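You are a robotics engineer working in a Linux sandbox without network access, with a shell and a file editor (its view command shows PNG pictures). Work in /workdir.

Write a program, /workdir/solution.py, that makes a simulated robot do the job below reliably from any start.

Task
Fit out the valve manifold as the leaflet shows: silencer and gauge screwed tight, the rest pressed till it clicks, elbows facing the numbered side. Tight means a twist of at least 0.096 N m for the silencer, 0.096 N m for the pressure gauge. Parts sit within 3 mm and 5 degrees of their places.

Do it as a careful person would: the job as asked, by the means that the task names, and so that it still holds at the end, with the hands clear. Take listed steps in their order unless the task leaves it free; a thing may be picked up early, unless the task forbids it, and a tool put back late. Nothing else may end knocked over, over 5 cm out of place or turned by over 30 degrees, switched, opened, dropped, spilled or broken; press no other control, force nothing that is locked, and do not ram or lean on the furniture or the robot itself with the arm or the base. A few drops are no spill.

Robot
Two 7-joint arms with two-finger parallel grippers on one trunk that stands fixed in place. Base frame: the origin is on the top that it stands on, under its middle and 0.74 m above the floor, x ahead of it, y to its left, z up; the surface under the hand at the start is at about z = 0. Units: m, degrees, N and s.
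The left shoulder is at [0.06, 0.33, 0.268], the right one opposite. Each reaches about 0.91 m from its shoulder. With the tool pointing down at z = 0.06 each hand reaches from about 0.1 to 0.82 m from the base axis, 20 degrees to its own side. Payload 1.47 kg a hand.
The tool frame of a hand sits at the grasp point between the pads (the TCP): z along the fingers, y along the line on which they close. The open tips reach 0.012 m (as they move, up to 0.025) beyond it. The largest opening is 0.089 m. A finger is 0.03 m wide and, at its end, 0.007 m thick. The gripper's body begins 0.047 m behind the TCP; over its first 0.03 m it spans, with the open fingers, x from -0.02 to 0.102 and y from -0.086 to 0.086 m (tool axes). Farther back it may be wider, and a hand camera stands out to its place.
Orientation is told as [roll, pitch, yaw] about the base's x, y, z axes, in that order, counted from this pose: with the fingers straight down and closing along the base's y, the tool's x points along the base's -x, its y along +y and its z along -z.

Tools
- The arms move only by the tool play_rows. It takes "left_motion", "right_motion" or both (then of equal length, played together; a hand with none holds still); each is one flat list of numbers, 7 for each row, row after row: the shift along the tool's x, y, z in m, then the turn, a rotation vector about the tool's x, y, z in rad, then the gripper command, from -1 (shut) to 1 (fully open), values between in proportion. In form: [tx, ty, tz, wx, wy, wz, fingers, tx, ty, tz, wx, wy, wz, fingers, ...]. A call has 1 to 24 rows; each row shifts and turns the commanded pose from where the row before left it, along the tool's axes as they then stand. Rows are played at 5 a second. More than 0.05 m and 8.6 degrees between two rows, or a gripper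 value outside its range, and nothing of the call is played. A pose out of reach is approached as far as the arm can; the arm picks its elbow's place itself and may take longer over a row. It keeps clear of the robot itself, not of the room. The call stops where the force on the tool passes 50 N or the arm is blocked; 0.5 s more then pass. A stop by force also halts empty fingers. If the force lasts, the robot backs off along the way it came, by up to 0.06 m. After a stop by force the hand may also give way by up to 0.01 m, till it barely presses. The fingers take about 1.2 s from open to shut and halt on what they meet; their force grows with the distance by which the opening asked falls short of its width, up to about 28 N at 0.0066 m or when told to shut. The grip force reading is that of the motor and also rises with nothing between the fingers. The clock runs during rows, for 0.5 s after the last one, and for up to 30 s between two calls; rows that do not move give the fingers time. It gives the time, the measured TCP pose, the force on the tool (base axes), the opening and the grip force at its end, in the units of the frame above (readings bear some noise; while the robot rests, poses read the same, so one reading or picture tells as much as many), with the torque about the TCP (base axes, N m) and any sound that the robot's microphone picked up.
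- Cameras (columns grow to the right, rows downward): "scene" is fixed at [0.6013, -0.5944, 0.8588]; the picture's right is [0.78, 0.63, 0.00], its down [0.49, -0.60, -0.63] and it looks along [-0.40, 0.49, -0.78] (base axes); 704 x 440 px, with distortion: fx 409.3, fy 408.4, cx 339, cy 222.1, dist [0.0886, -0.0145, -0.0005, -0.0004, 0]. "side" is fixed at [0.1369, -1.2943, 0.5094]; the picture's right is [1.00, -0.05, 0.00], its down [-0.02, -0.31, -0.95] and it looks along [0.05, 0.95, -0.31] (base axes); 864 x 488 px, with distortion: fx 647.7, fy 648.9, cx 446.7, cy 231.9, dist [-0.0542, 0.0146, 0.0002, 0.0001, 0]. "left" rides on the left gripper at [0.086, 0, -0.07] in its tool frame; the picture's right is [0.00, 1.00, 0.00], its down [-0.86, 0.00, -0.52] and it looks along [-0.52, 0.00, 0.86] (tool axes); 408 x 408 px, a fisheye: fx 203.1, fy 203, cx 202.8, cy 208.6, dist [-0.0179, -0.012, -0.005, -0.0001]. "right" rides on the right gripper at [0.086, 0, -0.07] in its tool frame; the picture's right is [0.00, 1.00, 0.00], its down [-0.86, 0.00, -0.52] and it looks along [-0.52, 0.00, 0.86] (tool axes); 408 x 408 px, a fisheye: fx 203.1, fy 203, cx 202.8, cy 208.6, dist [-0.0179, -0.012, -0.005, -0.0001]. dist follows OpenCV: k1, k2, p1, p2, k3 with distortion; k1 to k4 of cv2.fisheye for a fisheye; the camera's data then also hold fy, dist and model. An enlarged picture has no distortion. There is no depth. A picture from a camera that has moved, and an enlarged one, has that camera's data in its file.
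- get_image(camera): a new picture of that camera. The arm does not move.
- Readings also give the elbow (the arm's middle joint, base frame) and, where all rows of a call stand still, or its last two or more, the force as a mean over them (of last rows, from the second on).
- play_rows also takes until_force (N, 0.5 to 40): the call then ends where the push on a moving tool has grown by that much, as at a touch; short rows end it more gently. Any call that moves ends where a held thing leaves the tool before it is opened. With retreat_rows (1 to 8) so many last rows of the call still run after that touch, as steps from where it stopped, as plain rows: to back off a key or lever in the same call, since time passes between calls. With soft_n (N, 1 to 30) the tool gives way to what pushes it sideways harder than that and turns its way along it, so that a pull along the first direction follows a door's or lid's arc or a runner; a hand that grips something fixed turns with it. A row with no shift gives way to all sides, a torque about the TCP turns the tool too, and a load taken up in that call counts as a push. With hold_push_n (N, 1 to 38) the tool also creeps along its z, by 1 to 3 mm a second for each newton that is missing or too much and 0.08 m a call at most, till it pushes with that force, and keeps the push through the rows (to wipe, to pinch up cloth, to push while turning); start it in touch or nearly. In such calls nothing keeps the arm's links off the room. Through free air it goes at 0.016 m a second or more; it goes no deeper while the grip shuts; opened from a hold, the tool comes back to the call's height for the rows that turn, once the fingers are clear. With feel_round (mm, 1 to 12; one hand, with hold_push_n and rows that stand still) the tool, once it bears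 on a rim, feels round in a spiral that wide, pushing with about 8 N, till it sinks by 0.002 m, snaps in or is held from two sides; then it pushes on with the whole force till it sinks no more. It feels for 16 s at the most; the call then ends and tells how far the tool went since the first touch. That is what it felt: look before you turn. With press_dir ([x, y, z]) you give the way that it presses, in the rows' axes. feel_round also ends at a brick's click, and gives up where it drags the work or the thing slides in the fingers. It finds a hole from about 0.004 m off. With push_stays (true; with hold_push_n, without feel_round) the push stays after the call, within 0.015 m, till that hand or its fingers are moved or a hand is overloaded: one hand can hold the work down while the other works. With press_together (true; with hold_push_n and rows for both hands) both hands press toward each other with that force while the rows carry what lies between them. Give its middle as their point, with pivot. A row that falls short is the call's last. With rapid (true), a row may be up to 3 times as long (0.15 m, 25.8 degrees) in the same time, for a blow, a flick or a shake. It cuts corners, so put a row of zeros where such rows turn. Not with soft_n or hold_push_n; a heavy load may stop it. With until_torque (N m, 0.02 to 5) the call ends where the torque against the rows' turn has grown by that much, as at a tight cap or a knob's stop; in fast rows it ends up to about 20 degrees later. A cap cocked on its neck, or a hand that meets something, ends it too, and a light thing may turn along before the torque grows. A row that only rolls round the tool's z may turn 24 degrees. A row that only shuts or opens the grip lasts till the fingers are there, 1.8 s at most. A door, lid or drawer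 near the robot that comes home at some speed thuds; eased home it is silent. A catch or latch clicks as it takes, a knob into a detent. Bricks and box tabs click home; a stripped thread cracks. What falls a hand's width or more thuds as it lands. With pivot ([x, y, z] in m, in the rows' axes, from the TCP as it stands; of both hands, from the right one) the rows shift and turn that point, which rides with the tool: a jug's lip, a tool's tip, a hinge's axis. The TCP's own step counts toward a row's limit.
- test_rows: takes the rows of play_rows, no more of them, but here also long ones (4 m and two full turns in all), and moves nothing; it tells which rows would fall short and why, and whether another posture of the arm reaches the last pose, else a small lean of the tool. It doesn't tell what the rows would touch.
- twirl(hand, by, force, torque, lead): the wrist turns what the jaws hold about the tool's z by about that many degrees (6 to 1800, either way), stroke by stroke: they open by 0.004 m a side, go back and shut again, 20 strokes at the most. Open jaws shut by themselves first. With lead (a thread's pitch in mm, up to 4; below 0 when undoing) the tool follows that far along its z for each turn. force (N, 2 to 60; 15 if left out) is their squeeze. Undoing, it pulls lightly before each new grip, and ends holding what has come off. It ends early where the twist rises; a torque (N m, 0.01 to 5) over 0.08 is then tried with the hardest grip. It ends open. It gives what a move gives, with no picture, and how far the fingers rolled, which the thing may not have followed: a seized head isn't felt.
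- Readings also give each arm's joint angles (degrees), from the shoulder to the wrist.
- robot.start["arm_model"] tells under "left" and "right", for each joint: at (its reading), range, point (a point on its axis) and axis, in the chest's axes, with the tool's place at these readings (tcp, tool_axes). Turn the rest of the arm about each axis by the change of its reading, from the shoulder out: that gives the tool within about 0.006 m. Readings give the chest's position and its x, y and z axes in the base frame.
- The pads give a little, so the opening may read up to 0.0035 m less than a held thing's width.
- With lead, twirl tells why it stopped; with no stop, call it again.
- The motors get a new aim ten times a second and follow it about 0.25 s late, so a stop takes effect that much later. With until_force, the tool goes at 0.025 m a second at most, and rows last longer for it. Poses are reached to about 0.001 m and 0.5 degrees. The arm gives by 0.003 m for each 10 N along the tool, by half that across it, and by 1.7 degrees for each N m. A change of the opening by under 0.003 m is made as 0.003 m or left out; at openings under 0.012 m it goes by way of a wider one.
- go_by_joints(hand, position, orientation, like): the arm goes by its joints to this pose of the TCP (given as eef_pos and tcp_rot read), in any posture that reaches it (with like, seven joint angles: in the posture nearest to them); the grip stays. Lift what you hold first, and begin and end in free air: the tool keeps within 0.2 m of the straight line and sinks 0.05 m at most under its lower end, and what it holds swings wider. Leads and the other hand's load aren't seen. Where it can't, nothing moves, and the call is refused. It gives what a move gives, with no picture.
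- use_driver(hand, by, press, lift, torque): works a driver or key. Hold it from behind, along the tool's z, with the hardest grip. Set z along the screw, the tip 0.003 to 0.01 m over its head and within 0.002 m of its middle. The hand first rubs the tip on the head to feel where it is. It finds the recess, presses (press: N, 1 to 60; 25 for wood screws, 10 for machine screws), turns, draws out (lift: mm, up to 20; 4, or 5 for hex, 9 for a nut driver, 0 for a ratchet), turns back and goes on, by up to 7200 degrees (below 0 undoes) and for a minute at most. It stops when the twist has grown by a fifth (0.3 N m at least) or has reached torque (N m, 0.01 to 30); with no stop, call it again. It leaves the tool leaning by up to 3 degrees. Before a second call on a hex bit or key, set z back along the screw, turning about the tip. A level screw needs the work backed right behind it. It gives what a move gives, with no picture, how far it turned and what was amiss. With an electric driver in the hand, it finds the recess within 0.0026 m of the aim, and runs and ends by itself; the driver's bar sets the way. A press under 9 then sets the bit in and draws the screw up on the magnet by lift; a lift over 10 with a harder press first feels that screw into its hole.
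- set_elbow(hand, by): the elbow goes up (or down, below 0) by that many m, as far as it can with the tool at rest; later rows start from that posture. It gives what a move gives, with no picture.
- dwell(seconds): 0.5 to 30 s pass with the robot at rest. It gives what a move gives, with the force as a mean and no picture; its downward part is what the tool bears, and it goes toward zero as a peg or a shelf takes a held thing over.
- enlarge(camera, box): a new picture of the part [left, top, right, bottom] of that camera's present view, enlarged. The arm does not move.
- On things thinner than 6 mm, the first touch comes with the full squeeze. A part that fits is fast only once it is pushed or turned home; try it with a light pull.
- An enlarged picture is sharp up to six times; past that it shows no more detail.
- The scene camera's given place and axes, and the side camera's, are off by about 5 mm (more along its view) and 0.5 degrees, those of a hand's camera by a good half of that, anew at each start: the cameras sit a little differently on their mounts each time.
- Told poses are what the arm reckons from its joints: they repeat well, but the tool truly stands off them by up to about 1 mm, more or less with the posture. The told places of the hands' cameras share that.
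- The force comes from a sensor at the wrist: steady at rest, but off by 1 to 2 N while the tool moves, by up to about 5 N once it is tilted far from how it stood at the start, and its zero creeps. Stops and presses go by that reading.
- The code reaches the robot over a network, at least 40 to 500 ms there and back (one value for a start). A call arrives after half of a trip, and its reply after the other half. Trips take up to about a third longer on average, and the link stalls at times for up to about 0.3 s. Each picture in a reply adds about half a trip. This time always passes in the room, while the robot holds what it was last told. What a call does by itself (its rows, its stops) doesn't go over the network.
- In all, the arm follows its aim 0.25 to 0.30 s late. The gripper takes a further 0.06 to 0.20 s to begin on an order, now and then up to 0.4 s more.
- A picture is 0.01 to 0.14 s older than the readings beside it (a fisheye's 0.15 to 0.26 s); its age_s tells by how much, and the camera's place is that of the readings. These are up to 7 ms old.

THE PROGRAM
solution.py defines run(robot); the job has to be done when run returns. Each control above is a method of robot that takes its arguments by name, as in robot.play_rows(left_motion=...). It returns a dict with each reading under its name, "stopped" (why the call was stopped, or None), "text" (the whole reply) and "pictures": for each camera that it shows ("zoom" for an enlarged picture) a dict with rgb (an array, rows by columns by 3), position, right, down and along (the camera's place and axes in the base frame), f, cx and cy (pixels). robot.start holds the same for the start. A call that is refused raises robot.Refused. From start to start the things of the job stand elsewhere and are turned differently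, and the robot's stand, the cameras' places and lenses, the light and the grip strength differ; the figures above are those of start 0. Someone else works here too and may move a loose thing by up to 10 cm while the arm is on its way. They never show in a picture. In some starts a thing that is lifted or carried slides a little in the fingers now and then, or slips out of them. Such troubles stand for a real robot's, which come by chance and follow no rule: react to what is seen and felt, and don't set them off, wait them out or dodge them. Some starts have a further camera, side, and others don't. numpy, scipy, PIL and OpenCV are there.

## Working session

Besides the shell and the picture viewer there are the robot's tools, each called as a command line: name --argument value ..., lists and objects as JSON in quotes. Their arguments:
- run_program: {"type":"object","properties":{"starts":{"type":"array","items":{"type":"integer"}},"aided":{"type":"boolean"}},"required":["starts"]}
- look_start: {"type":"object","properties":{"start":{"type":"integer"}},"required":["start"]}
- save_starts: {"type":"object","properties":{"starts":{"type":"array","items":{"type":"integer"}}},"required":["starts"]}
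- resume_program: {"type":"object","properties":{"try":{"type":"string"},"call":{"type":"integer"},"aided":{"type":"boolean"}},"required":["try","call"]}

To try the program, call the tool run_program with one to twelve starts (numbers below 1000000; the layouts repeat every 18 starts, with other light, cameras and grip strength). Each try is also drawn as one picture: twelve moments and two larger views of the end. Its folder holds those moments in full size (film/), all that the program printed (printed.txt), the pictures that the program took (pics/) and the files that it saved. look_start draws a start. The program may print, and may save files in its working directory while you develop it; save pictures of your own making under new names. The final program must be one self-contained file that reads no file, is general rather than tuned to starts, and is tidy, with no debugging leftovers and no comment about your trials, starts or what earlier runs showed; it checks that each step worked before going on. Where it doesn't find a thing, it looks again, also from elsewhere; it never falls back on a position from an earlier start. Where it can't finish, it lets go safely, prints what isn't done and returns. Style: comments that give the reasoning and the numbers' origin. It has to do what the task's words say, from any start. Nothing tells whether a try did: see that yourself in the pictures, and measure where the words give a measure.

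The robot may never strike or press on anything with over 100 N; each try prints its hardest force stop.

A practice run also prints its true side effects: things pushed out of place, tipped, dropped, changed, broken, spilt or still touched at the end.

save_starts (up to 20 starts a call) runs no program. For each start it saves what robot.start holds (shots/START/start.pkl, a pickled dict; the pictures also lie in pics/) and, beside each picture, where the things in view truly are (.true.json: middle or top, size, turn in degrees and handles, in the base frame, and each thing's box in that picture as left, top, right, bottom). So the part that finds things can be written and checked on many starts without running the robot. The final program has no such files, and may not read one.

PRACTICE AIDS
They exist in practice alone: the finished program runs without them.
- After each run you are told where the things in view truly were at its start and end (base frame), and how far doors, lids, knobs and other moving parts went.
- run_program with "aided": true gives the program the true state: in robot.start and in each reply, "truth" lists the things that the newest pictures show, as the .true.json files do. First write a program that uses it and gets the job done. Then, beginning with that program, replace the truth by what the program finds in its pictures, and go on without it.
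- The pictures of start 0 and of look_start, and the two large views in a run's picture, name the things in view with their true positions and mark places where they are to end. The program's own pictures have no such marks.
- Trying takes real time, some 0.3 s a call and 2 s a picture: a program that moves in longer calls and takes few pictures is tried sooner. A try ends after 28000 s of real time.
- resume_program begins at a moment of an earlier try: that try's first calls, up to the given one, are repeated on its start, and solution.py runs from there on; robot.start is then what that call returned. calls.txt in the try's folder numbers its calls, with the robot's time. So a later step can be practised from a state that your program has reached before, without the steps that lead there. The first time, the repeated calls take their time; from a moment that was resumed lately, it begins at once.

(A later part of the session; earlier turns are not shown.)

```bash
cd /workdir/dev; cat p1_shape.py p2_view.py p3_eye.py p4_parts.py
```

```text
# ---------------------------------------------------------------- shapes

class Solid:
    """A convex piece of one colour. A mark is a flat patch printed on another piece."""

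    def __init__(self, colour, points, mark=False):
        self.colour, self.mark = colour, mark
        self.points = np.array(points, float) * MM
        self.middle = self.points.mean(0)
        self.planes = np.unique(ConvexHull(self.points).equations.round(7), axis=0)

    def crossing(self, origin, rays):
        """Where each ray origin + t * ray enters and leaves the piece (a miss: enter > leave)."""
        height = self.planes[:, :3] @ origin + self.planes[:, 3]
        slope = rays @ self.planes[:, :3].T
        t = -height / np.where(np.abs(slope) < 1e-12, 1e-12, slope)
        return np.where(slope <= -1e-12, t, -np.inf).max(1), np.where(slope > -1e-12, t, np.inf).min(1)

    def distance(self, points):
        """Distance to the farthest face: never more than the true one, negative inside."""
        return (points @ self.planes[:, :3].T + self.planes[:, 3]).max(1)


def box(colour, xs, ys, zs, mark=False):
    return Solid(colour, [(x, y, z) for x in xs for y in ys for z in zs], mark)


def lathe(colour, profile, at=(0, 0, 0), axis=Z, sides=20, mark=False):
    """A round piece from (height, diameter) pairs along an axis."""
    a = np.arange(sides) * 2 * np.pi / sides
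    points = [(d / 2 * math.cos(t), d / 2 * math.sin(t), h) for h, d in profile for t in a]
    return Solid(colour, apply(frame(axis, Y if abs(axis[1]) < 0.5 else X, at), points), mark)


# ---------------------------------------------------------------- pictures

MAT, DARK, LIGHT, RED, GREEN, BLUE, BRASS, STEEL = range(8)


def ramp(v, low, high):
    return np.clip((v - low) / (high - low), 0, 1)


def hue(rgb):
    logs = np.log(rgb + 6)
    return logs[..., [0, 2]] - logs[..., 1:2]


def mat_among(colours, guess):
    """The mat's colour among these, from a guess at it; the guess itself where little of it shows."""
    for _ in range(3):
        near = (np.linalg.norm(hue(colours) - hue(guess), axis=1) < 0.1) \
            & (np.abs(np.log((colours[:, 1] + 6) / guess[1])) < 0.5)
        if near.mean() > 0.08:
            guess = np.median(colours[near], 0)
    return guess


class View:
    """A hand camera's picture, with the tool's pose at that moment."""

    def __init__(self, picture, tool, eye):
        self.data, self.tool, self.eye = picture, tool, eye
        self.rgb = picture["rgb"].astype(np.float32)
        self.smooth = cv2.GaussianBlur(self.rgb, (0, 0), 0.7)

    def mat(self):
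        """The mat's colour in this picture, which serves as its white balance."""
        return mat_among(self.smooth[::4, ::4].reshape(-1, 3), self.eye.mat)

    @property
    def camera(self):
        return self.tool @ self.eye.mount

    def pixels(self, points, T=None):
        """Pixels of points; T takes them into the camera's frame (default: from the base's)."""
        return pixels(self.data, apply(inv(self.camera) if T is None else T, points))

    def inside(self, uv, margin=3):
        h, w = self.rgb.shape[:2]
        ok = (uv[..., 0] > margin) & (uv[..., 0] < w - 1 - margin) \
            & (uv[..., 1] > margin) & (uv[..., 1] < h - 1 - margin)
        if self.data.get("model") == "fisheye":  # the picture is a disc as wide as the frame
            ok &= np.hypot(uv[..., 0] - self.data["cx"], uv[..., 1] - self.data["cy"]) < w / 2 - margin
        return ok

    def sample(self, uv, image=None):
        uv = uv.astype(np.float32)
        return cv2.remap(self.smooth if image is None else image, uv[..., 0], uv[..., 1],
                         cv2.INTER_LINEAR, borderMode=cv2.BORDER_REPLICATE)

    def classes(self, rgb):
        """Each pixel's membership of MAT ... STEEL.

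        With u = log(red / green) and v = log(blue / green), taken against the mat, grey lies at
        (0.24, 0.12), red at (1.4, 0), blue at (-0.15, 0.7), green at (-0.85, -0.45) and brass at
        (0.5, -0.35), in light and shade alike. The ramps stand about half way between these.
        Steel is any grey. It may mirror the mat, and so may black, which glare makes as bright as that.
        """
        logs = np.log(rgb / self.mat + 0.08)
        u, v = logs[..., 0] - logs[..., 1], logs[..., 2] - logs[..., 1]
        red = ramp(u + 0.5 * v, 0.55, 0.85)
        blue = ramp(v - 0.5 * u, 0.2, 0.4)
        green = ramp(-u - v, 0.2, 0.4) * ramp(-np.maximum(u, v), 0.04, 0.12)
        brass = ramp(0.5 * u - v, 0.12, 0.3) * ramp(u, 0.1, 0.25) * (1 - red)
        plain = np.clip(1 - red - blue - green - brass, 0, 1)
        level = logs.mean(-1)
        grey = np.maximum(ramp(u + 0.5 * v, 0.07, 0.18), np.maximum(ramp(-level, 1.0, 1.3), ramp(level, 0.55, 0.75)))
        dark = np.maximum(grey * (1 - ramp(level, 0.0, 0.4)), 0.7 * ramp(-level, 0.4, 0.9))
        return np.stack([plain * (1 - grey), plain * dark, plain * grey * ramp(level, -0.35, 0.05),
                         red, green, blue, brass, plain * (0.55 + 0.45 * grey)], -1).astype(np.float32)


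def pixels(lens, points):
    """Pixels of points given in the camera's frame: OpenCV's fisheye model, or a pinhole."""
    x, y, z = np.moveaxis(points, -1, 0)
    if lens.get("model") == "fisheye":
        r = np.hypot(x, y) + 1e-12
        t = np.arctan2(r, z)
        bent = np.minimum(t, 1.3)  # the polynomial holds only within the lens's field
        scale = t * np.polyval(list(lens["dist"][::-1]) + [1], bent * bent) / r
    else:
        scale = 1 / np.maximum(z, 1e-4)
    return np.stack([lens["f"] * x * scale + lens["cx"],
                     lens.get("fy", lens["f"]) * y * scale + lens["cy"]], -1)


def rims(view, solids, T, screens=(), spacing=4):
    """Points on the visible outlines of the solids (T: their frame into the camera's).

    Returns the points, the outward normals in the picture and the colours inside.
    Screens are (solids, pose in the camera's frame) of other things that may hide them.
    """
    origin = inv(T)[:3, 3]
    out = []
    for solid in solids:
        seen = apply(T, solid.points)
        if seen[:, 2].min() < 0.02:
            continue
        corners = solid.points[cv2.convexHull((seen[:, :2] / seen[:, 2:]).astype(np.float32) * 1000,
                                              returnPoints=False).ravel()]
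        corners = np.vstack([corners, corners[:1]])
        along = np.r_[0, np.cumsum(np.linalg.norm(np.diff(view.pixels(corners, T), axis=0), axis=1))]
        s = np.arange(spacing / 2, along[-1], max(spacing, along[-1] / 250))
        points, ahead, behind = (np.stack([np.interp((s + d) % along[-1], along, c) for c in corners.T], 1)
                                 for d in (0, 2.5, -2.5))
        uv = view.pixels(points, T)
        chord = view.pixels(ahead, T) - view.pixels(behind, T)
        length = np.linalg.norm(chord, axis=1)
        keep = (length > 4.6) & view.inside(uv, 6)  # a short chord means a corner
        normals = np.stack([chord[:, 1], -chord[:, 0]], 1) / np.maximum(length, 1e-9)[:, None]
        # A point is of no use where another piece hides it or goes on in the same colour.
        beyond = points + 0.04 * (points - solid.middle)
        for other in solids:
            if other is not solid and not other.mark:
                enter, leave = other.crossing(origin, beyond - origin)
                same = other.colour == solid.colour and not solid.mark
                keep &= ~((enter < leave) & (same | (enter < 0.99)))
        for others, S in screens:
            there = inv(S)
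            rays = apply(there @ T, beyond) - there[:3, 3]
            for other in others:
                enter, leave = other.crossing(there[:3, 3], rays)
                keep &= ~((enter < leave) & (leave > 0) & ((enter < 0.99) | (other.colour == solid.colour)))
        out.append((points[keep], normals[keep], np.full(keep.sum(), solid.colour)))
    if not out:
        return np.zeros((0, 3)), np.zeros((0, 2)), np.zeros(0, int)
    return [np.concatenate(part) for part in zip(*out)]


def edges(view, uv, normals, colours, reach):
    """Along each normal, the offset (px) of the best edge within reach, and its strength."""
    span = int(math.ceil(reach)) + 4
    steps = np.arange(-span, span + 1)
    profile = view.sample(uv[:, None] + steps[None, :, None] * normals[:, None])
    inner, outer = profile[:, :-4], profile[:, 4:]
    # A change of hue counts for more than one of brightness, which a shadow also makes.
    ratio = np.log(outer + 12) - np.log(inner + 12)
    bright = ratio.mean(2, keepdims=True)
    contrast = np.sqrt(bright[..., 0] ** 2 + 9 * ((ratio - bright) ** 2).sum(2))
    likeness = np.take_along_axis(view.classes(profile), colours[:, None, None], 2)[..., 0]
    contrast *= 0.15 + np.maximum(likeness[:, :-4] - likeness[:, 4:], 0)
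    offsets = steps[2:-2]
    best = (contrast * np.exp(-0.5 * (offsets / (0.8 * reach)) ** 2))[:, 2:-2].argmax(1) + 2
    # The edge lies at the centroid of the steepest change between the colours on its two sides.
    rows = np.arange(len(uv))
    way = outer[rows, best] - inner[rows, best]
    slope = np.einsum("ijk,ik->ij", profile[:, 2:] - profile[:, :-2], way)
    around = best[:, None] + 1 + np.arange(-3, 4)
    slope = np.take_along_axis(slope, around, 1)
    weight = np.maximum(slope - 0.4 * slope.max(1, keepdims=True), 0) + 1e-9
    return (weight * steps[1:-1][around]).sum(1) / weight.sum(1), contrast[rows, best]


def fit(sights, sigma, reaches):
    """Least-squares fit of outlines to the pictures' edges.

    sights: (view, solids, place, screens), where place(x) is the solids' pose in that camera's
    frame for the unknowns x. These start at 0 and have the prior spread sigma.
    Returns x and the share of the outlines that ends on an edge.
    """
    sigma = np.array(sigma, float)
    x, share = np.zeros(len(sigma)), 0.0
    for reach in reaches:
        gaps, slopes, trust = [], [], []
        for view, solids, place, screens in sights:
            points, normals, colours = rims(view, solids, place(x), screens)
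            if len(points) < 5:
                continue
            uv = view.pixels(points, place(x))
            offset, strength = edges(view, uv, normals, colours, reach)
            slopes.append(np.stack([((view.pixels(points, place(x + d)) - uv) * normals).sum(1) * 1000
                                    for d in np.diag(sigma / 1000)], 1))
            gaps.append(offset)
            trust.append(np.clip(strength / 0.15 - 0.3, 0, 1))
        if not gaps:
            return x, 0.0
        gaps, J, trust = np.concatenate(gaps), np.concatenate(slopes), np.concatenate(trust)
        step = np.zeros(len(x))
        for scale in (reach / 2, reach / 3, reach / 4, reach / 4):
            # Cauchy weights; neighbouring points err alike, so each counts as good to 2 px.
            w = trust / (1 + ((gaps - J @ step) / scale) ** 2) / 4
            step = np.linalg.solve(J.T @ (w[:, None] * J) + np.eye(len(x)), J.T @ (w * gaps) - x / sigma)
        x = x + step * sigma
        share = float(np.mean(trust * (np.abs(gaps - J @ step) < 1.5)))
    return x, share


class Eye:
    """What is known of one hand's camera: its place on the tool and how it shows the mat."""

    def __init__(self, picture, tool):
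        axes = np.stack([picture[k] for k in ("right", "down", "along")], 1)
        self.mount = inv(tool) @ pose(Rotation.from_matrix(axes).as_matrix(), picture["position"])
        self.lens = {k: v for k, v in picture.items() if k != "rgb"}
        self.size = picture["rgb"].shape[0]
        self.learn_mat([picture["rgb"]])

    def learn_mat(self, pictures):
        """The mat is the greenest large area that the pictures show."""
        colours = np.vstack([cv2.blur(rgb.astype(np.float32), (5, 5))[:len(rgb) * 3 // 5:2, ::2].reshape(-1, 3)
                             for rgb in pictures])
        colours = colours[colours.sum(1) > 60]
        order = np.argsort(hue(colours).sum(1))
        self.mat = mat_among(colours, np.median(colours[order[len(order) // 20:len(order) // 5]], 0))

    def calibrate(self, view, width):
        """The camera sits some 3 mm off its given place along each axis: the fingers show where.

        A true fit finds over half of their outlines and a false one under a third.
        """
        outline, tries = hand_outline(width), []
        for guess in sorted(itertools.product((0, -5, 5, -10, 10), repeat=3), key=np.linalg.norm):
            first = moved(self.mount, np.array(guess) * MM)
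            x, share = fit([(view, outline, lambda x: inv(twist(x) @ first), [])],
                           [0.006] * 3 + [0.005] * 3, (14, 10, 6, 3, 2, 2))
            tries.append((share, twist(x) @ first))
            if share > 0.52 and len(tries) >= 7:
                break
        share, self.mount = max(tries, key=lambda t: t[0])
        return share


# ---------------------------------------------------------------- the gripper

WIDEST = 0.0888


def tips(width):
    """How far the fingertips reach beyond the TCP: they ride on links 55 mm long."""
    return math.sqrt(0.055 ** 2 - (width / 2 - 0.0089) ** 2) - 0.030


def hand_outline(width):
    """What a camera sees of a gripper: the pads, the fingers and the edge of its body."""
    def slab(side, half, inner, outer, end, radius):
        arc = [(half - radius + radius * math.cos(a), end - radius + radius * math.sin(a))
               for a in np.radians([0, 30, 60, 90])] + [(half, -37)]
        return Solid(DARK, [(s * x, side * (width / 2 / MM + y), tips(width) / MM + z)
                            for x, z in arc for s in (-1, 1) for y in (inner, outer)])

    return [slab(side, *size) for side in (-1, 1)
            for size in ((14.6, -0.2, 1.8, -0.95, 2.7), (16, 1.3, 6.2, 0, 3.9), (16, 1.3, 7.4, -9.2, 0.5))] \
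        + [box(LIGHT, (5, 24.7), (-24, 24), (-76, -46.5))]


def hand_boxes(width):
    """Boxes (mm, tool frame) that hold the fingers, and those that hold the rest of the hand."""
    w, t = width / 2 / MM, tips(width) / MM
    fingers = [((-16, 16), sorted((side * w, side * (w + thick))), (t - top, t - bottom))
               for side in (-1, 1) for thick, bottom, top in ((6.5, 0, 9), (13, 9, 25), (21, 25, 45))]
    links = 53 + 0.8 * w
    return fingers, [((-20, 20), (-links, links), (-77, t - 45)),
                     ((-28, 28), (-52, 52), (-77, -46)),
                     ((-38, 38), (-52, 52), (-150, -77)),
                     ((20, 102), (-22, 22), (-90, -54)),    # the camera on its stalk
                     ((-56, -30), (-25, 25), (-120, -78)),  # the connector
                     ((-48, 48), (-48, 48), (-280, -150))]  # the wrist


def hand_solids(width):
    return [box(DARK, *sides) for sides in sum(hand_boxes(width), [])]


@functools.lru_cache(maxsize=None)
def hand_cloud(millimetres, margin):
    """Points all over the hand at that opening, with the fingers widened by the margin (mm)."""
    def skin(sides, grow, spacing):
        axes = [np.linspace(a - g, b + g, int((b - a + 2 * g) / spacing) + 2) for (a, b), g in zip(sides, grow)]
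        grid = np.stack(np.meshgrid(*axes), -1).reshape(-1, 3)
        return grid[((grid == grid.min(0)) | (grid == grid.max(0))).sum(1) >= 1]

    fingers, rest = hand_boxes(millimetres * MM)
    return np.vstack([skin(sides, (margin, margin, 0), 5) for sides in fingers]
                     + [skin(sides, [margin + 3] * 3, 20) for sides in rest]) * MM


# ---------------------------------------------------------------- the parts

class Kind:
    """A sort of part. Its frame: z up and x toward the back as it is fitted, origin underneath.

    rests: the directions in that frame that can point down, the usual ones first.
    give: where along z the hand holds it that picks it off its side, and its width across x there.
    take: x and z of the fingertips of the hand that fits it, and its width across y there.
    """

    def __init__(self, name, solids, rests, give, take, round_=False, thread=False):
        self.name, self.solids, self.rests = name, solids, [unit(rest) for rest in rests]
        self.give, self.take = np.array(give) * MM, np.array(take) * MM
        self.round, self.thread = round_, thread
        self.points = np.vstack([solid.points for solid in solids])
        self.middle = (self.points.min(0) + self.points.max(0)) / 2
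        # Its main colours, and a third of the least area (mm2) that these cover in any view.
        bulk = max(solids, key=lambda solid: ConvexHull(solid.points).volume)
        self.colours = [solid.colour for solid in solids if solid is bulk or solid.mark]
        self.least = np.prod(np.sort(np.ptp(bulk.points, axis=0) / MM)[:2]) / 3

    def skin(self):
        """Points all over its surface, about 2 mm apart."""
        points = [self.points]
        for solid in self.solids:
            for a, b, c in solid.points[ConvexHull(solid.points).simplices]:
                count = int(max(map(np.linalg.norm, (b - a, c - a, c - b))) / (2 * MM)) + 1
                points.append([a + ((b - a) * i + (c - a) * j) / count
                               for i in range(count + 1) for j in range(count + 1 - i)])
        points = np.vstack(points)
        return points[np.unique(np.rint(points / (1.5 * MM)), axis=0, return_index=True)[1]]

    def resting(self, down, yaw, at):
        """Its pose with that direction down and its middle over a point of the ground."""
        T = turn(Z, yaw) @ inv(frame(-down, X if abs(down[0]) < 0.9 else Z))
        return moved(T, at - apply(T, self.middle) * (1, 1, 0) + Z * (self.points @ down).max())


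def valve(name, colour):
    return Kind(name, [box(colour, (-36, 36), (-10, 10), (0, 28)), box(DARK, (9.2, 35.8), (-9.7, 9.7), (28, 46))],
                [Y, -Y, -Z, (-18, 0, 45), X, -X], give=(13, 72), take=(-12, 9, 20))


def block(xs, ys, top):
    return [box(STEEL, xs, ys, (-32, top)), box(LIGHT, xs, ys, (top, top + 0.01), mark=True)]


# All sizes are in mm, measured on close-ups from the hands' cameras.
BLUE_VALVE, RED_VALVE, GREEN_VALVE = valve("blue valve", BLUE), valve("red valve", RED), valve("green valve", GREEN)
PLATE = Kind("blanking plate",
             [box(DARK, (-36, 36), (-10, 10), (0, 18)), box(LIGHT, (24, 31.3), (-7.2, 7.2), (18, 18.1), mark=True)],
             [-Z, Y, -Y, Z], give=(6, 72), take=(-14, 7, 20))
ELBOW = Kind("elbow",
             [lathe(STEEL, [(0, 6.6), (0.7, 7.6), (16, 7.6)]), lathe(DARK, [(16, 13.5), (40, 13.5), (42, 9.6)]),
              lathe(DARK, [(0, 12.6), (18, 12.6)], (0, 0, 33.6), -X),
              lathe(BLUE, [(18, 14.1), (22, 14.1)], (0, 0, 33.6), -X)],
             [Y, -Y], give=(-2, 8), take=(-4, 19.5, 13.5))
STOPPER = Kind("stopper",
               [lathe(RED, [(0, 6.8), (0.6, 7.8), (16, 7.8)]),
                lathe(RED, [(16, 11.8), (17.5, 14.8), (32.5, 14.8), (34, 11.8)])],
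               [Y, Z], give=(-2, 8), take=(0, 19.5, 14.8), round_=True)
SILENCER = Kind("silencer",
                [lathe(BRASS, [(0, 11), (1, 12.4), (8, 12.4)]), lathe(BRASS, [(8, 19.4), (16.3, 19.4)], sides=6),
                 lathe(BRASS, [(16.3, 16), (30, 16), (43.8, 11.9)])],
                [Y, -Z, Z], give=(1, 18.5), take=(0, 20, 16), round_=True, thread=True)
GAUGE = Kind("gauge",
             [lathe(BRASS, [(0, 11), (1, 12.4), (8, 12.4)]), lathe(BRASS, [(8, 16), (19, 16)]),
              lathe(DARK, [(19, 39.6), (39.3, 39.6)], sides=32), lathe(LIGHT, [(39.3, 36), (39.4, 36)], mark=True)],
             [-Z, (0, 0.8, -0.6), Y, Z], give=(29, 40), take=(0, 22, 40), round_=True, thread=True)

# The manifold's frame lies in the middle of its top, with the numbered side toward -x.
MANIFOLD_TOP = 0.032
STATION = {number: 45 * (3 - number) for number in range(1, 6)}  # y, from the left to the right
MANIFOLD = block((-60, 60), (-175, 175), 0) \
    + [box(DARK, (-14.8, 54.8), (y - 9.4, y + 9.4), (0, 0.3), mark=True) for y in STATION.values()] \
    + [lathe(BRASS, [(0, 16), (7, 16)], (-45, y, 0)) for y in STATION.values()] \
    + [lathe(DARK, [(0, 13), (0.1, 13)], (0, y, 0), mark=True) for y in (-148, 148)]
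PEGS = [lathe(STEEL, [(0, across), (6, across), (8.3, across - 3)], (x, y, 0), mark=True)
        for y in STATION.values() for x, across in ((-2, 10), (42, 6))]
FLANGES = [box(DARK, (-56, 56), sorted((175 * side, 194 * side)), (-32, -26)) for side in (-1, 1)] \
    + [lathe(DARK, [(-26, 9), (-22, 9)], (x, 185 * side, 0)) for side in (-1, 1) for x in (-40, 40)]
HOLDER = block((-26.5, 85), (-433, -233), -10)  # the block bolted down beside it

# The leaflet's steps in their order, each with the part's place (mm) in the manifold's frame.
STEPS = [(kind, (20, STATION[number], 0), f"at station {number}") for kind, number in
         ((BLUE_VALVE, 1), (RED_VALVE, 2), (BLUE_VALVE, 3), (GREEN_VALVE, 5), (PLATE, 4))] \
    + [(kind, (-45, STATION[number], -9), f"in port {number}") for kind, number in
       ((ELBOW, 1), (ELBOW, 2), (ELBOW, 3), (ELBOW, 5), (STOPPER, 4))] \
    + [(SILENCER, (0, -148, -8), "in the right-hand hole"), (GAUGE, (0, 148, -8), "in the left-hand hole")]
```

```bash
cd /workdir/dev; cat p6_world.py p7_find.py
```

```text
# ---------------------------------------------------------------- the bench

class Thing:
    """A part with its pose, the way that it rests and how well the pictures bore it out."""

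    def __init__(self, kind, T, down=-Z, score=1.0):
        self.kind, self.pose, self.down, self.score = kind, T, down, score

    @property
    def middle(self):
        return apply(self.pose, self.kind.middle)

    @property
    def points(self):
        return apply(self.pose, self.kind.skin)

    def overlaps(self, other):
        """Whether a third of one of the two lies within 4 mm of the other."""
        if np.linalg.norm(self.middle - other.middle) > 0.08:
            return False
        near = cdist(self.points[::5, :2], other.points[::5, :2]) < 4 * MM
        return max(near.any(0).mean(), near.any(1).mean()) > 1 / 3


class Heights:
    """The height of whatever stands on the table, for each square millimetre."""

    CORNER, SHAPE = np.array([-200, -1000]), (1100, 2000)
    BRACKET = box(DARK, (-120, 80), (-28, 28), (90, 122))  # on the robot's foot, with free air under it

    def __init__(self, z=None):
        self.z = np.zeros(self.SHAPE, np.float32) if z is None else z.copy()

    def cells(self, points):
        ij = np.rint(np.asarray(points)[..., :2] / MM).astype(int) - self.CORNER
        return tuple(np.moveaxis(np.clip(ij, 0, np.array(self.SHAPE) - 1), -1, 0))

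    def at(self, points):
        return self.z[self.cells(points)]

    def add(self, solids, T):
        for solid in solids:
            i, j = self.cells(apply(T, solid.points))
            grid = np.mgrid[i.min():i.max() + 1, j.min():j.max() + 1].reshape(2, -1)
            ground = np.c_[(grid.T + self.CORNER) * MM, np.zeros(grid.shape[1])]
            sky = apply(inv(T), ground.mean(0) + 100 * Z)  # so far up that its rays are all but plumb
            enter, leave = solid.crossing(sky, apply(inv(T), ground) - sky)
            self.z[tuple(grid)] = np.maximum(self.z[tuple(grid)], np.where(enter < leave, 100 * (1 - enter), 0))
        return self

    def fits(self, T, points):
        """Whether points of a frame at T all stay above what stands there."""
        points = apply(T, points)
        return bool(np.all(points[:, 2] >= self.at(points))) and self.BRACKET.distance(points).min() > 5 * MM


class Bench:
    """What stands where."""

    def __init__(self, shoulders):
        self.manifold, self.loose, self.fitted = None, [], []
        # The robot itself: a foot and a leaning pole in the middle, and the arms' columns.
        self.robot = [lathe(STEEL, [(0, 104), (122, 104)]), box(DARK, (-120, 15), (-20, 20), (0, 500))] \
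            + [lathe(STEEL, profile, (x / MM, y / MM, 0)) for x, y, _ in shoulders
               for profile in ([(0, 128), (14, 128)], [(0, 100), (400, 100)])]
        self.fixed = Heights().add(self.robot, np.eye(4))
        self.top = None  # the cells of the table where a part can lie

    def place(self, millimetres):
        return self.manifold @ shift(*np.array(millimetres) * MM)

    def seat(self, kind):
        """The place that the next part of this kind is to have."""
        return next(self.place(place) for other, place, _ in STEPS[len(self.fitted):] if other is kind)

    def missing(self):
        """The kinds of the parts that are still to be fitted."""
        return list(dict.fromkeys(kind for kind, _, _ in STEPS[len(self.fitted):]))

    def standing(self):
        """The manifold and all on it, as (solids, pose)."""
        return [(FLANGES + HOLDER + MANIFOLD + PEGS, self.manifold)] \
            + [(thing.kind.solids, thing.pose) for thing in self.fitted]

    def heights(self, *without):
        heights = Heights(self.fixed.z)
        for thing in self.fitted + self.loose:
            if thing not in without:
                heights.add(thing.kind.solids, thing.pose)
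        return heights

    def enter(self, thing):
        """Add a loose part. Two that overlap are the same seen twice, and the better sight counts."""
        same = [other for other in self.loose if thing.overlaps(other)]
        if thing.score > max([0.1] + [other.score for other in same]):
            self.loose = [other for other in self.loose if other not in same] + [thing]


class Chart:
    """A picture's colour classes redrawn on the table's plane, a pixel to the millimetre."""

    def __init__(self, view, width):
        self.view, self.lens = view, view.camera[:3, 3]
        # Beyond 55 degrees from the plumb line things hide one another and grow too coarse.
        around = np.mgrid[-1:1:150j, -1:1:150j].reshape(2, -1).T
        around = around[np.hypot(*around.T) < 1] * 1.43 * self.lens[2] + self.lens[:2]
        around = around[view.inside(view.pixels(np.c_[around, np.zeros(len(around))]))] / MM
        self.corner = np.floor(around.min(0)).astype(int)
        size = np.ceil(np.ptp(around, axis=0) / 4).astype(int)
        ground = self.ground(np.moveaxis(np.mgrid[:4 * size[0], :4 * size[1]], 0, -1))
        uv = view.pixels(ground)
        classes = view.classes(view.smooth)
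        self.classes = np.concatenate([view.sample(uv, classes[..., k:k + 4].copy()) for k in (0, 4)], -1)
        origin = view.eye.mount[:3, 3]
        rays = apply(inv(view.tool), ground[2::4, 2::4].reshape(-1, 3)) - origin
        hidden = np.zeros(len(rays), bool)
        for solid in hand_solids(width):
            enter, leave = solid.crossing(origin, rays)
            hidden |= (enter < leave) & (enter > 0.05 * MM / self.lens[2]) & (solid.distance(origin[None]) > 0.01)
        hidden = cv2.dilate(hidden.reshape(size).astype(np.uint8), np.ones((3, 3))).repeat(4, 0).repeat(4, 1)
        self.seen = view.inside(uv) & (hidden == 0) \
            & (np.linalg.norm(ground - self.lens, axis=-1) < 1.74 * self.lens[2])

    def ground(self, ij, z=0.0):
        """The points at height z that these pixels show."""
        points = np.concatenate([(ij + self.corner) * MM, np.zeros(np.shape(ij)[:-1] + (1,))], -1)
        return points + (self.lens - points) * z / self.lens[2]

    def pixels(self, points):
        rays = points - self.lens
        return (self.lens[:2] - rays[..., :2] * self.lens[2] / np.minimum(rays[..., 2:], -0.02)) / MM - self.corner

    def shows(self, thing):
        ij = np.rint(self.pixels(thing.points)).astype(int)
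        return bool(np.all((ij >= 0) & (ij < self.seen.shape))) and self.seen[tuple(ij.T)].mean() > 0.9

    def paint(self, image, solids, T, corner=(0, 0)):
        """Draw the solids' classes, the far ones first and the marks that face the camera last."""
        lens = apply(inv(T), self.lens)
        for solid in sorted(solids, key=lambda s: (s.mark, 0 if s.mark else -np.linalg.norm(s.middle - lens))):
            if not solid.mark or lens[2] > solid.middle[2]:
                ji = (self.pixels(apply(T, solid.points)) - corner)[:, ::-1]
                cv2.fillConvexPoly(image, cv2.convexHull(np.rint(ji * 8).astype(np.int32)), solid.colour, shift=3)
        return image


def reframe(image, corner, new_corner, new_shape):
    """An image of the table, cut or padded to another window."""
    return cv2.warpAffine(image.astype(np.float32), np.c_[np.eye(2), (corner - new_corner)[::-1]], new_shape[::-1])


def halved(image):
    high, wide = image.shape[0] // 2, image.shape[1] // 2
    return cv2.resize(image[:2 * high, :2 * wide].astype(np.float32), (wide, high), interpolation=cv2.INTER_AREA)


def grown(mask, by):
    """A mask widened by so many pixels."""
    return cv2.distanceTransform((~mask).astype(np.uint8), cv2.DIST_L2, 5) <= by


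def opened(mask, across):
    """What is left of a mask where a disc that wide (px) fits into it."""
    return grown(~grown(~mask, across / 2), across / 2 + 1)


# ---------------------------------------------------------------- finding things

def refit(solids, T, about, views, sigma, reaches, screens=()):
    """The pose near T that fits the pictures best, and the share of the outlines found.

    sigma: how far it may be off along and round the axes of the frame `about` (mm, degrees).
    """
    def place(x):
        return about @ twist(x) @ inv(about) @ T

    x, share = fit([(view, solids, lambda x, C=inv(view.camera): C @ place(x),
                     [(others, inv(view.camera) @ S) for others, S in screens]) for view in views],
                   np.r_[np.array(sigma[:3]) * MM, np.radians(sigma[3:])], reaches)
    return place(x), share


def refit_held(solids, T, pinch, axis, view, sigma, screens):
    """Refit a held part; where that goes badly, also as if it had slid down or swung between the pads."""
    best = (T, 0.0)
    for swing, slide in itertools.product((0, 8, -8, 16, -16, 25, -25), (0, 5 * MM)):
        if best[1] < 0.65:
            found, guessed = pinch @ turn(axis, swing) @ inv(pinch) @ moved(T, -slide * Z), bool(swing or slide)
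            for _ in range(3 if guessed else 1):  # a repeated fit forgets its guess
                found, share = refit(solids, found, pinch, [view], sigma, (16, 10, 6, 3, 2), screens)
            best = max(best, (found, share - 0.08 * guessed), key=lambda result: result[1])
    return best


def find_manifold(charts):
    """The manifold's pose from its light top with five dark gaskets, or None."""
    found = []
    for chart in charts:
        contrast = halved(chart.seen * (chart.classes[..., LIGHT] - chart.classes[..., DARK]))
        contrast = cv2.copyMakeBorder(contrast, *[60] * 4, cv2.BORDER_CONSTANT)
        for yaw in range(-20, 21, 4):
            T = shift(*chart.lens[:2], MANIFOLD_TOP) @ turn(Z, yaw)
            middle = chart.pixels(T[:3, 3])
            drawn = chart.paint(np.zeros((280, 440), np.uint8), MANIFOLD[1:], T, middle - (140, 220))[::2, ::2]
            pattern = (drawn == LIGHT) - 4.0 * (drawn == DARK) - 0.5 * (drawn == MAT)
            match = cv2.matchTemplate(contrast, pattern.astype(np.float32), cv2.TM_CCORR)
            at = 2 * (np.array(np.unravel_index(match.argmax(), match.shape)) + (70, 110) - 60)
            found.append((match.max(), pose(T[:3, :3], chart.ground(at, MANIFOLD_TOP))))
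    T = max(found, key=lambda f: f[0])[1]
    T, share = refit(MANIFOLD[1:], T, T, [chart.view for chart in charts],
                     (10, 10, 0.5, 0.1, 0.1, 3), (8, 5, 3, 2))
    return T if share > 0.5 else None


def lay_out(bench, charts):
    """Enter the manifold, the extent of the mat and the large things on it: leaflet, bin and carton.

    Each of those is taken to rise from its near edge as the leaflet does, at 60 degrees and to 0.27 m.
    """
    bench.fixed.add(*bench.standing()[0])
    mat = np.max([reframe(chart.seen * chart.classes[..., MAT], chart.corner, Heights.CORNER, Heights.SHAPE)
                  for chart in charts], 0)
    mat = opened(mat > 0.5, 25)  # the leaflet's green print is narrower
    _, labels, stats, _ = cv2.connectedComponentsWithStats(mat.astype(np.uint8))
    table = np.zeros(Heights.SHAPE, np.uint8)
    outline = cv2.findNonZero((labels == 1 + stats[1:, 4].argmax()).astype(np.uint8))
    cv2.fillConvexPoly(table, cv2.convexHull(outline), 1)
    large = opened(~mat & ~grown(bench.fixed.z > 0, 25), 90)  # wider than a few parts side by side
    large[:bench.fixed.cells(bench.place((100, 0, 0))[:3, 3])[0]] = False
    large = grown(large, 20) & ~mat & (table > 0)  # the disc had rounded the corners
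    rise = np.minimum(0.015 + 1.73 * MM * np.cumsum(large, 0), 0.27)
    bench.fixed.z = np.maximum(bench.fixed.z, (np.cumsum(large, 0) > 0) * rise).astype(np.float32)
    bench.top = (table > 0) & ~grown(np.cumsum(large, 0) > 0, 4)


def best_matches(chart, gain, window, kind, down, at):
    """The pose with that side down that accounts for most of a window of the chart, and the best reversed one.

    Each comes after the total that it accounts for.
    """
    colours = sorted({solid.colour for solid in kind.solids})
    gain = halved(gain[window][..., colours])
    matches = []
    for yaw in [0] if kind.round and abs(down[2]) == 1 else range(0, 360, 12):
        T = kind.resting(down, yaw, at)
        outline = chart.pixels(apply(T, kind.points))
        corner = np.floor(outline.min(0))
        drawn = chart.paint(np.zeros(np.ceil(outline.max(0) - corner).astype(int) + 2, np.uint8),
                            kind.solids, T, corner)
        pattern = halved(drawn[..., None] == colours)
        if np.any(np.greater(pattern.shape, gain.shape)):
            continue
        match = 4 * cv2.matchTemplate(gain, pattern, cv2.TM_CCORR)
        found = 2 * np.array(np.unravel_index(match.argmax(), match.shape)) + [w.start for w in window]
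        level = apply(T, kind.middle)[2]
        by = chart.ground(found, level) - chart.ground(corner, level)
        matches.append((match.max(), Thing(kind, moved(T, by), down)))
    matches.sort(key=lambda match: -match[0])
    return matches[:1] + [match for match in matches if angle(inv(match[1].pose) @ matches[0][1].pose) > 120][:1]


def borne_out(chart, bench, expected, total, thing):
    """Fit a matched part's outline to the picture and give it its score. Returns the share found."""
    drawn = chart.paint(np.zeros_like(expected), thing.kind.solids, thing.pose)
    # What lies before steel, or before a ground of its own colour, could not have added to the total.
    telling = np.count_nonzero((drawn > 0) & (drawn != expected) & (expected != STEEL))
    thing.score, share = min(total / max(telling, 0.4 * np.count_nonzero(drawn), 1), 1), 0
    if thing.score > 0.35:
        scale = chart.view.data["f"] * MM / np.linalg.norm(thing.middle - chart.lens)  # pixels per mm
        thing.pose, share = refit(thing.kind.solids, thing.pose, shift(*thing.middle), [chart.view],
                                  (4, 4, 0.3, 1, 1, 10), np.maximum(scale * np.array([4, 2, 1, 0.5]), 2),
                                  bench.standing()[:1])
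    thing.score *= share
    return share


def find_parts(chart, bench):
    """Enter the loose parts that a chart shows, but for those already well known.

    Wherever it differs from the bare bench, the part is put that explains most of the
    difference, and so on until nothing is left. Then each outline is fitted to the picture.
    """
    expected = np.zeros(chart.seen.shape, np.uint8)
    for solids, T in bench.standing():
        chart.paint(expected, solids, T)
    known = chart.paint(np.zeros_like(expected), bench.robot + [Heights.BRACKET], np.eye(4))
    for thing in bench.loose:
        if thing.score > 0.5:
            chart.paint(known, thing.kind.solids, thing.pose)
    usable = chart.seen & (reframe(bench.top, Heights.CORNER, chart.corner, chart.seen.shape) > 0) \
        & ~grown(known > 0, 5) \
        & ~opened((chart.classes[..., MAT] < 0.5) & ~grown(expected > 0, 4) & chart.seen, 80)  # an arm in view
    explained = np.take_along_axis(chart.classes, expected[..., None], -1)
    # Blur eats into a part's edges, so a pixel that fails to match counts less than one that does.
    gain = (chart.classes - explained) * usable[..., None]
    gain[gain < 0] *= 0.6
    left = opened(usable & (explained[..., 0] < 0.5), 5)
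    while True:
        count, labels, stats, middles = cv2.connectedComponentsWithStats(left.astype(np.uint8))
        label = 1 + stats[1:, 4].argmax() if count > 1 else 0
        if not label or stats[label, 4] < 120:
            return
        blob = labels == label
        j, i, wide, high = stats[label, :4]
        window = np.s_[max(i - 35, 0):i + high + 35, max(j - 35, 0):j + wide + 35]
        at = chart.ground(middles[label, ::-1], 0.01) * (1, 1, 0)
        for level in (0.022, MANIFOLD_TOP):  # a part that fell may lie on the holder or the manifold
            above = chart.ground(middles[label, ::-1], level + 0.007)
            if abs(bench.fixed.at(above) - level) < 0.009:
                at = above * (1, 1, 0) + level * Z
        area = chart.classes[blob].sum(0)
        matches = []
        for kind in bench.missing():
            for rank, down in enumerate(kind.rests if area[kind.colours].sum() > kind.least else []):
                matches += [(total * (1 - 0.02 * rank), thing)  # where two fit alike, the usual rest wins
                            for total, thing in best_matches(chart, gain, window, kind, down, at)]
        matches.sort(key=lambda match: -match[0])
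        if not matches or matches[0][0] < 80:
            left &= ~blob
            continue
        # Between poses that cover nearly the same patch, the outlines decide.
        _, thing = max([(total, thing) for total, thing in matches[:5] if total > 0.85 * matches[0][0]],
                       key=lambda match: match[0] * (0.3 + borne_out(chart, bench, expected, *match)))
        taken = grown(chart.paint(np.zeros_like(expected), thing.kind.solids, thing.pose) > 0, 2)
        left &= ~(taken if (taken & blob).any() else blob)
        gain[taken] = np.minimum(gain[taken], 0)
        bench.enter(thing)
```

```bash
cd /workdir/dev; cat p8_plan.py; ls ../runs | tail -20
```

```text
# ---------------------------------------------------------------- plans

CORNERS = np.array([(-1, -1, 0), (-1, 1, 0), (1, -1, 0), (1, 1, 0)])
BACK = 0.06  # a grasp begins and ends this far back along the fingers
# An arm with nothing to do waits high over its own end of the table, with its upper arm upright.
PARKED = {hand: tool_pose((0.335, 0.735 * side, 0.3), (0, 0, 90 * side)) for hand, side in SIDE.items()}


class Grasp:
    """The tool's pose in a part's frame, from that of the fingertips, and the part's width there."""

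    def __init__(self, fingertips, width):
        self.tool, self.width = fingertips @ shift(z=-tips(width)), width


def taking(kind, spin=0):
    """The grasp that fits a part: from above, with the camera behind it unless spun."""
    x, z, width = kind.take
    return Grasp(frame(-Z, X, (x, 0, z)) @ turn(Z, spin), width)


def giving(thing):
    """The grasp on a part that lies on its side which leaves its top to the other hand."""
    z, width = thing.kind.give
    depth = min((thing.kind.points @ thing.down).max() - 1.5 * MM, 8.5 * MM)
    return Grasp(frame(thing.down, -Z, thing.down * depth + Z * z), width)


def loose_grasps(thing):
    """Any grasps good enough to shift a part, the best first.

    Good ones meet the part on two opposite patches that do not lie at the edge of the pads.
    """
    skin, found = apply(thing.pose, thing.kind.skin), []
    along = thing.pose[:3, :3] @ (X if abs(thing.pose[2, 0]) < 0.5 else Y)
    for spin, lean, lift in itertools.product(range(0, 360, 15), (0, 15, -15, 30, -30, 45), (1.5, 6.5)):
        R = frame(-Z, along) @ turn(Z, spin) @ turn(Y, lean)
        rise = skin[:, 2].min() + (lift + 16 * math.sin(math.radians(abs(lean)))) * MM
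        R[:3, 3] = thing.middle + R[:3, 2] * (rise - thing.middle[2]) / R[2, 2]
        points = apply(inv(R), skin) / MM
        for offset in (0, 7, -7, 14, -14, 21, -21):
            aside = offset * turn(Y, -lean)[:3, 0]  # along the table
            x, y, z = (points - aside).T
            sure, maybe = (np.abs(x) < 13) & (z < -2), (np.abs(x) < 18) & (z < 1.5)
            if sure.sum() < 10 or not 6 < np.ptp(y[maybe]) < 76:
                continue
            low, high = y[maybe].min(), y[maybe].max()
            patches = [np.c_[x, z][maybe & (np.abs(y - face) < 0.5)] for face in (low, high)]
            overlap = np.minimum(*[p.max(0) for p in patches]) - np.maximum(*[p.min(0) for p in patches])
            doubt = high - low - np.ptp(y[sure])
            if overlap.min() > -1.5 and doubt < 0.7:  # a part that widens past the pads would be squeezed out
                cost = doubt + abs(offset) / 10 + abs(lean) / 15 + lift / 5 - min(overlap.max(), 10) / 5
                tip = inv(thing.pose) @ R @ pose(p=(aside + Y * (low + high) / 2) * MM)
                found.append((cost, Grasp(tip, (high - low) * MM)))
    return [grasp for _, grasp in sorted(found, key=lambda f: f[0])]


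def nearest_hands(thing):
    return sorted(HANDS, key=lambda hand: -SIDE[hand] * thing.middle[1])


class Plan:
    """Which hand picks a part and how; then it is fitted by `fitter`, or put down as `aside`.

    With an opening of 0 the part is not picked, but pushed there.
    """

    def __init__(self, thing, hand, grasp, opening, fitter=None, aside=None):
        self.thing, self.hand, self.grasp, self.opening = thing, hand, grasp, opening
        self.fitter, self.aside = fitter, aside


class Planner:
    """Chooses grasps and ways that keep clear of all that is known to stand on the bench."""

    def __init__(self, arms, bench):
        self.arms, self.bench = arms, bench
        trunk = np.linspace((-0.02, 0, 0.3), (-0.02, 0, 0.6), 7)
        self.others = {hand: np.vstack([trunk, arms[other].spine(arms[other].joints(PARKED[other]))])
                       for hand, other in OTHER.items()}
        self.barred = {hand: [] for hand in HANDS}  # poses that the arm has turned out not to reach

    def reaches(self, hand, T, opening=WIDEST, folded=False):
        """Whether the joints allow the pose, and the controller will find it clear of the robot itself.

        That takes 0.13 m (two links' radii) from the trunk and the other arm, and room for the knuckles.
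        """
        arm, others = self.arms[hand], self.others[hand]
        q = arm.joints(T)
        wrist, knuckles = apply(T, (0, 0, -0.2)), apply(T, np.outer((1, -1), Y) * (0.079 + 0.4 * opening) - 0.045 * Z)
        return q is not None and arm.allows(q, folded) and cdist(arm.spine(q), others).min() > 0.13 \
            and cdist(knuckles[:, :2], [self.arms[OTHER[hand]].shoulder[:2]]).min() > 0.06 \
            and all(np.linalg.norm(wrist - apply(bad, (0, 0, -0.2))) > 0.02 for bad in self.barred[hand])

    def opening(self, hands, T, width, heights):
        """The first of these hands that can come to T along its fingers, and its opening; or None."""
        for play, margin in ((12, 4), (9, 2), (6, 1)):
            opening = min(width + play * MM, WIDEST)
            cloud = hand_cloud(round(opening / MM), margin)
            if all(heights.fits(T @ shift(z=-back), cloud) for back in (0, 0.01, 0.03, BACK)):
                return next(((hand, opening) for hand in hands
                             if all(self.reaches(hand, T @ shift(z=-back), opening) for back in (0, BACK))), None)
        return None

    def fitting(self, hand, kind, grasp, heights):
        """The part's pose at its seat, spun if it is round, where this hand can bring it there; or None."""
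        cloud = hand_cloud(round(grasp.width / MM) + 10, 2)
        spun = math.degrees(math.atan2(grasp.tool[1, 0], grasp.tool[0, 0]))
        for spin in np.array([0, 45, -45]) - spun if kind.round else (0,):
            place = self.bench.seat(kind) @ turn(Z, spin)
            T = place @ grasp.tool
            if heights.fits(T, cloud) and all(self.reaches(hand, moved(T, Z * up), grasp.width, kind.thread)
                                              for up in (0, BACK)):
                return place
        return None

    def direct(self, thing, heights):
        """A plan that gets the part from where it lies to its seat in one go, or None."""
        kind = thing.kind
        hands = nearest_hands(thing)
        if thing.pose[2, 2] > 0.5:
            spins = sorted(range(0, 360, 30 if kind.round else 180),
                           key=lambda spin: -taking(kind, spin).tool[:3, 0] @ thing.pose[2, :3].round(1))
            for spin, hand in itertools.product(spins, hands):
                grasp = taking(kind, spin)
                way = self.opening([hand], thing.pose @ grasp.tool, grasp.width, heights)
                if way and self.fitting(hand, kind, grasp, heights) is not None:
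                    return Plan(thing, hand, grasp, way[1], fitter=hand)
        elif abs(thing.down[1]) == 1:
            grasp = giving(thing)
            givers = (hand for hand in hands
                      if self.fitting(OTHER[hand], kind, taking(kind), heights) is not None)
            way = self.opening(givers, thing.pose @ grasp.tool, grasp.width, heights)
            if way:
                return Plan(thing, way[0], grasp, way[1], fitter=OTHER[way[0]])
        return None

    def room(self, points, heights):
        """How far the bare mat stretches round each point. Close to the arms' columns it is of no use."""
        bare = (heights.z < MM) & self.bench.top
        columns = cdist(points[:, :2], [arm.shoulder[:2] for arm in self.arms.values()]).min(1) - 0.085
        return np.minimum(cv2.distanceTransform(bare.astype(np.uint8), cv2.DIST_L2, 5)[heights.cells(points)] * MM,
                          columns)

    def spots(self, near, heights):
        """Free places on the mat, the nearest first; room counts up to 70 mm, half a hand."""
        grid = np.mgrid[0.12:0.5:0.02, -0.5:0.51:0.02, 0:1].reshape(3, -1).T
        room = self.room(grid, heights)
        order = np.argsort(np.linalg.norm(grid - near, axis=1) - 20 * np.minimum(room, 0.07))
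        spots = []
        for spot in grid[order][room[order] > 0.042]:
            if all(np.linalg.norm(spot - other) > 0.09 for other in spots):
                spots.append(spot)
        return spots

    def detour(self, thing, heights):
        """A plan that lifts the part to a place from which it has a direct one, or None.

        A part that rests the wrong way is set down well past its balance, and drops on a better side.
        """
        kind, spots, grasps = thing.kind, self.spots(thing.middle, heights), loose_grasps(thing)

        @functools.lru_cache(maxsize=None)
        def serves(rest, k, yaw):  # even if the part lands 8 mm off
            down = np.array(rest)
            return all(self.direct(Thing(kind, kind.resting(down, yaw, spots[k] + off), down), heights)
                       for off in 8 * MM * CORNERS)

        handy = [rest for rest in kind.rests if (rest[2] == -1 or abs(rest[1]) == 1) and rest @ thing.down > -0.1]
        for rest in sorted(handy, key=lambda rest: -rest @ thing.down):
            down = unit(rest + 0.3 * thing.down)
            level, bare = kind.resting(down, 0, np.array((0.5, 0, MM))), Heights()
            ways = ((grasp, self.opening(nearest_hands(thing), thing.pose @ grasp.tool, grasp.width, heights))
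                    for grasp in grasps if grasp.tool[:3, 2] @ down > 0.5
                    and bare.fits(level @ grasp.tool, hand_cloud(round(grasp.width / MM) + 6, 1)))
            for grasp, (hand, opening) in itertools.islice(((g, way) for g, way in ways if way), 16):
                for k, yaw in itertools.product(range(len(spots)), range(0, 360, 45)):
                    aside = Thing(kind, kind.resting(down, yaw, spots[k]), rest)
                    if self.opening([hand], moved(aside.pose, Z * MM) @ grasp.tool, grasp.width, heights) \
                            and serves(tuple(rest), k, yaw):
                        return Plan(thing, hand, grasp, opening, aside=aside)
        return None

    def shove(self, thing, heights):
        """A plan that pushes a part with shut fingers out of a corner, to where it has more room; or None."""
        ways = [far * turn(Z, heading)[:3, 0] for heading in range(0, 360, 15) for far in (0.03, 0.06, 0.09)]
        *room, now = np.minimum(self.room(thing.middle + np.array(ways + [0 * X]), heights), 0.05)
        points = thing.points
        tip = hand_cloud(0, 0)[hand_cloud(0, 0)[:, 2] > tips(0) - 0.01]
        for k in np.argsort(np.linalg.norm(ways, axis=1) / 10 - room):
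            way, ahead = ways[k], unit(ways[k])
            core = np.linspace(thing.middle, thing.middle + way, 20)[:, None] + 6 * MM * CORNERS
            if room[k] < now + 4 * MM or not heights.fits(np.eye(4), core.reshape(-1, 3)):
                continue
            for across, lean, spin, lift in itertools.product((0, 8, -8), (0, -12, -22, 15, 30),
                                                              (90, -90, 0, 180, 45, -45, 135, -135), (2, 7)):
                T = frame(-Z, ahead) @ turn(Z, spin) @ turn(Y, lean)
                T = moved(T, thing.middle + across * MM * np.cross(Z, ahead) - apply(T, (0, 0, tips(0))))
                fingers = apply(T, tip)
                T = moved(T, ahead * ((points @ ahead).min() - (fingers @ ahead).max() - 3 * MM)
                          + Z * (points[:, 2].min() - fingers[:, 2].min() + lift * MM))
                for hand in nearest_hands(thing):
                    if all(self.opening([hand], moved(T, way * part), 0, heights) for part in (0, 0.3, 0.6, 1)):
                        return Plan(thing, hand, Grasp(inv(thing.pose) @ T @ shift(z=tips(0)), 0), 0,
                                    aside=Thing(thing.kind, moved(thing.pose, way), thing.down))
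        return None

    def plan(self, thing):
        """The next thing to do about a part, which may be to lift a neighbour out of its way; or None."""
        def any_plan(heights):
            return self.direct(thing, heights) or self.detour(thing, heights) or self.shove(thing, heights)

        bench = self.bench
        plan = any_plan(bench.heights(thing))
        for other in bench.loose:
            if plan is None and 0 < np.linalg.norm(other.middle - thing.middle) < 0.12 \
                    and any_plan(bench.heights(thing, other)):
                plan = self.detour(other, bench.heights(other))
        return plan

    def laying(self, hand, load, width, near):
        """An upright pose in which the hand can leave its load on the mat."""
        heights = self.bench.heights()
        lowest = max(load.points[:, 2].max(), tips(width) + MM)
        for spot, yaw in itertools.product(self.spots(near, heights), (180, 90, -90, 0)):
            T = tool_pose(spot + lowest * Z, (0, 0, yaw))
            if self.opening([hand], T, width, heights):
                return T
        raise Trouble(f"there is no free place for the {load.kind.name}")

    def meeting(self, giver, taker_on_giver):
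        """The giver's pose for a handover, where the hands meet at right angles, each leaning by 45 degrees.

        It is low and over open mat, so that a part which slips stays where it can be picked up.
        """
        heights, side = self.bench.heights(), SIDE[giver]
        sites = np.mgrid[0.3:0.47:0.04, -0.32:0.33:0.08, 0.09:0.16:0.03].reshape(3, -1).T
        cost = sites[:, 2] + 0.1 * np.abs(sites[:, 1]) - np.minimum(self.room(sites, self.bench.fixed), 0.12)
        for site in sites[np.argsort(cost)]:
            T = frame((0, -side, -1), np.array((0, side, -1)), site)
            poses = [(hand, P @ shift(z=-back)) for back in (0, BACK)
                     for hand, P in ((giver, T), (OTHER[giver], T @ taker_on_giver))]
            if all(heights.fits(moved(P, -0.02 * Z), hand_cloud(round(WIDEST / MM), 12)) and self.reaches(hand, P)
                   for hand, P in poses):
                return T
        raise Trouble("there is no room for the hands to meet")

    def lookout(self, thing, plan, turned):
        """A hand and an upright pose for a close look at a part, turned by so much from the planned grasp."""
        heights, cloud = self.bench.heights(), hand_cloud(round(WIDEST / MM), 10)
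        like = apply(turn(Z, turned), (thing.pose @ plan.grasp.tool)[:3, 0] if plan else X)
        for hand, spin, (aside, up) in itertools.product(
                [plan.hand, OTHER[plan.hand]] if plan else nearest_hands(thing),
                (0, 30, -30, 60, -60, 90, -90, 135, -135, 180),
                ((0, 0.09), (0, 0.12), (0.06, 0.14), (0.1, 0.15), (-0.1, 0.1))):
            T = frame(-Z, like, thing.middle + up * Z) @ turn(Z, spin) @ shift(aside)
            if heights.fits(moved(T, -0.01 * Z), cloud) and self.reaches(hand, T):
                return hand, T
        raise Trouble(f"neither hand gets a close look at the {thing.kind.name}")

    def route(self, hand, start, roll, goal, width, load):
        """Up, across and down: the lowest way with 15 mm to spare.

        It goes across by the joints, which takes the wrist's roll round the side that has no
        stop. Where that would brush something, the arm draws in or stretches on the way, or
        the way up and down slants toward the middle of its reach.
        """
        arm, heights = self.arms[hand], self.bench.heights()
        middle = np.array((0.33, 0.15 * SIDE[hand], 0))
        for margin, slant, level, drawn in itertools.product((12, 1), (0, 0.06, 0.12), (0, 0.13, 0.16, 0.2, 0.3),
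                                                             (0, 15, -15, 30, 45)):
            cloud = np.vstack([hand_cloud(round(width / MM), margin)] + ([load.points[::4]] if load else []))
            ends = [moved(T, Z * max(level - T[2, 3], 0) + slant * unit((middle - T[:3, 3]) * (1, 1, 0)))
                    for T in (start, goal)]
            first, last = (arm.joints(T) for T in ends)
            if first is None or last is None:
                continue
            first[6] += 360 * round((roll - first[6]) / 360)
            across = []
            for part in np.linspace(0, 1, int(np.abs(last - first).max()) + 3)[1:-1]:
                bend = np.array([0, -1, 0, 1, 0, 0, 0]) * drawn * math.sin(math.pi * part)
                across.append(arm.forward(first + (last - first) * part + bend)[0])
                across[-1][2, 3] = ends[0][2, 3] + (ends[1][2, 3] - ends[0][2, 3]) * part
            if all(heights.fits(moved(T, -0.015 * Z), cloud) for T in across):
                # A row that stands still at each corner keeps the arm from cutting it.
                return straight(start, ends[0]) + ends[:1] + paced(ends[:1] + across + ends[1:]) \
                    + ends[1:] + straight(ends[1], goal)
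        raise Trouble(f"the {hand} hand has no free way to {goal[:3, 3].round(2)}")


025_start48
025_start86
025_start87
025_start89
026_start46
026_start47
026_start86
026_start87
027_start87
028_start102
028_start104
028_start105
028_start107
029_start105
030_start105
031_start105
032_start123
032_start92
032_start97
032_start98
```

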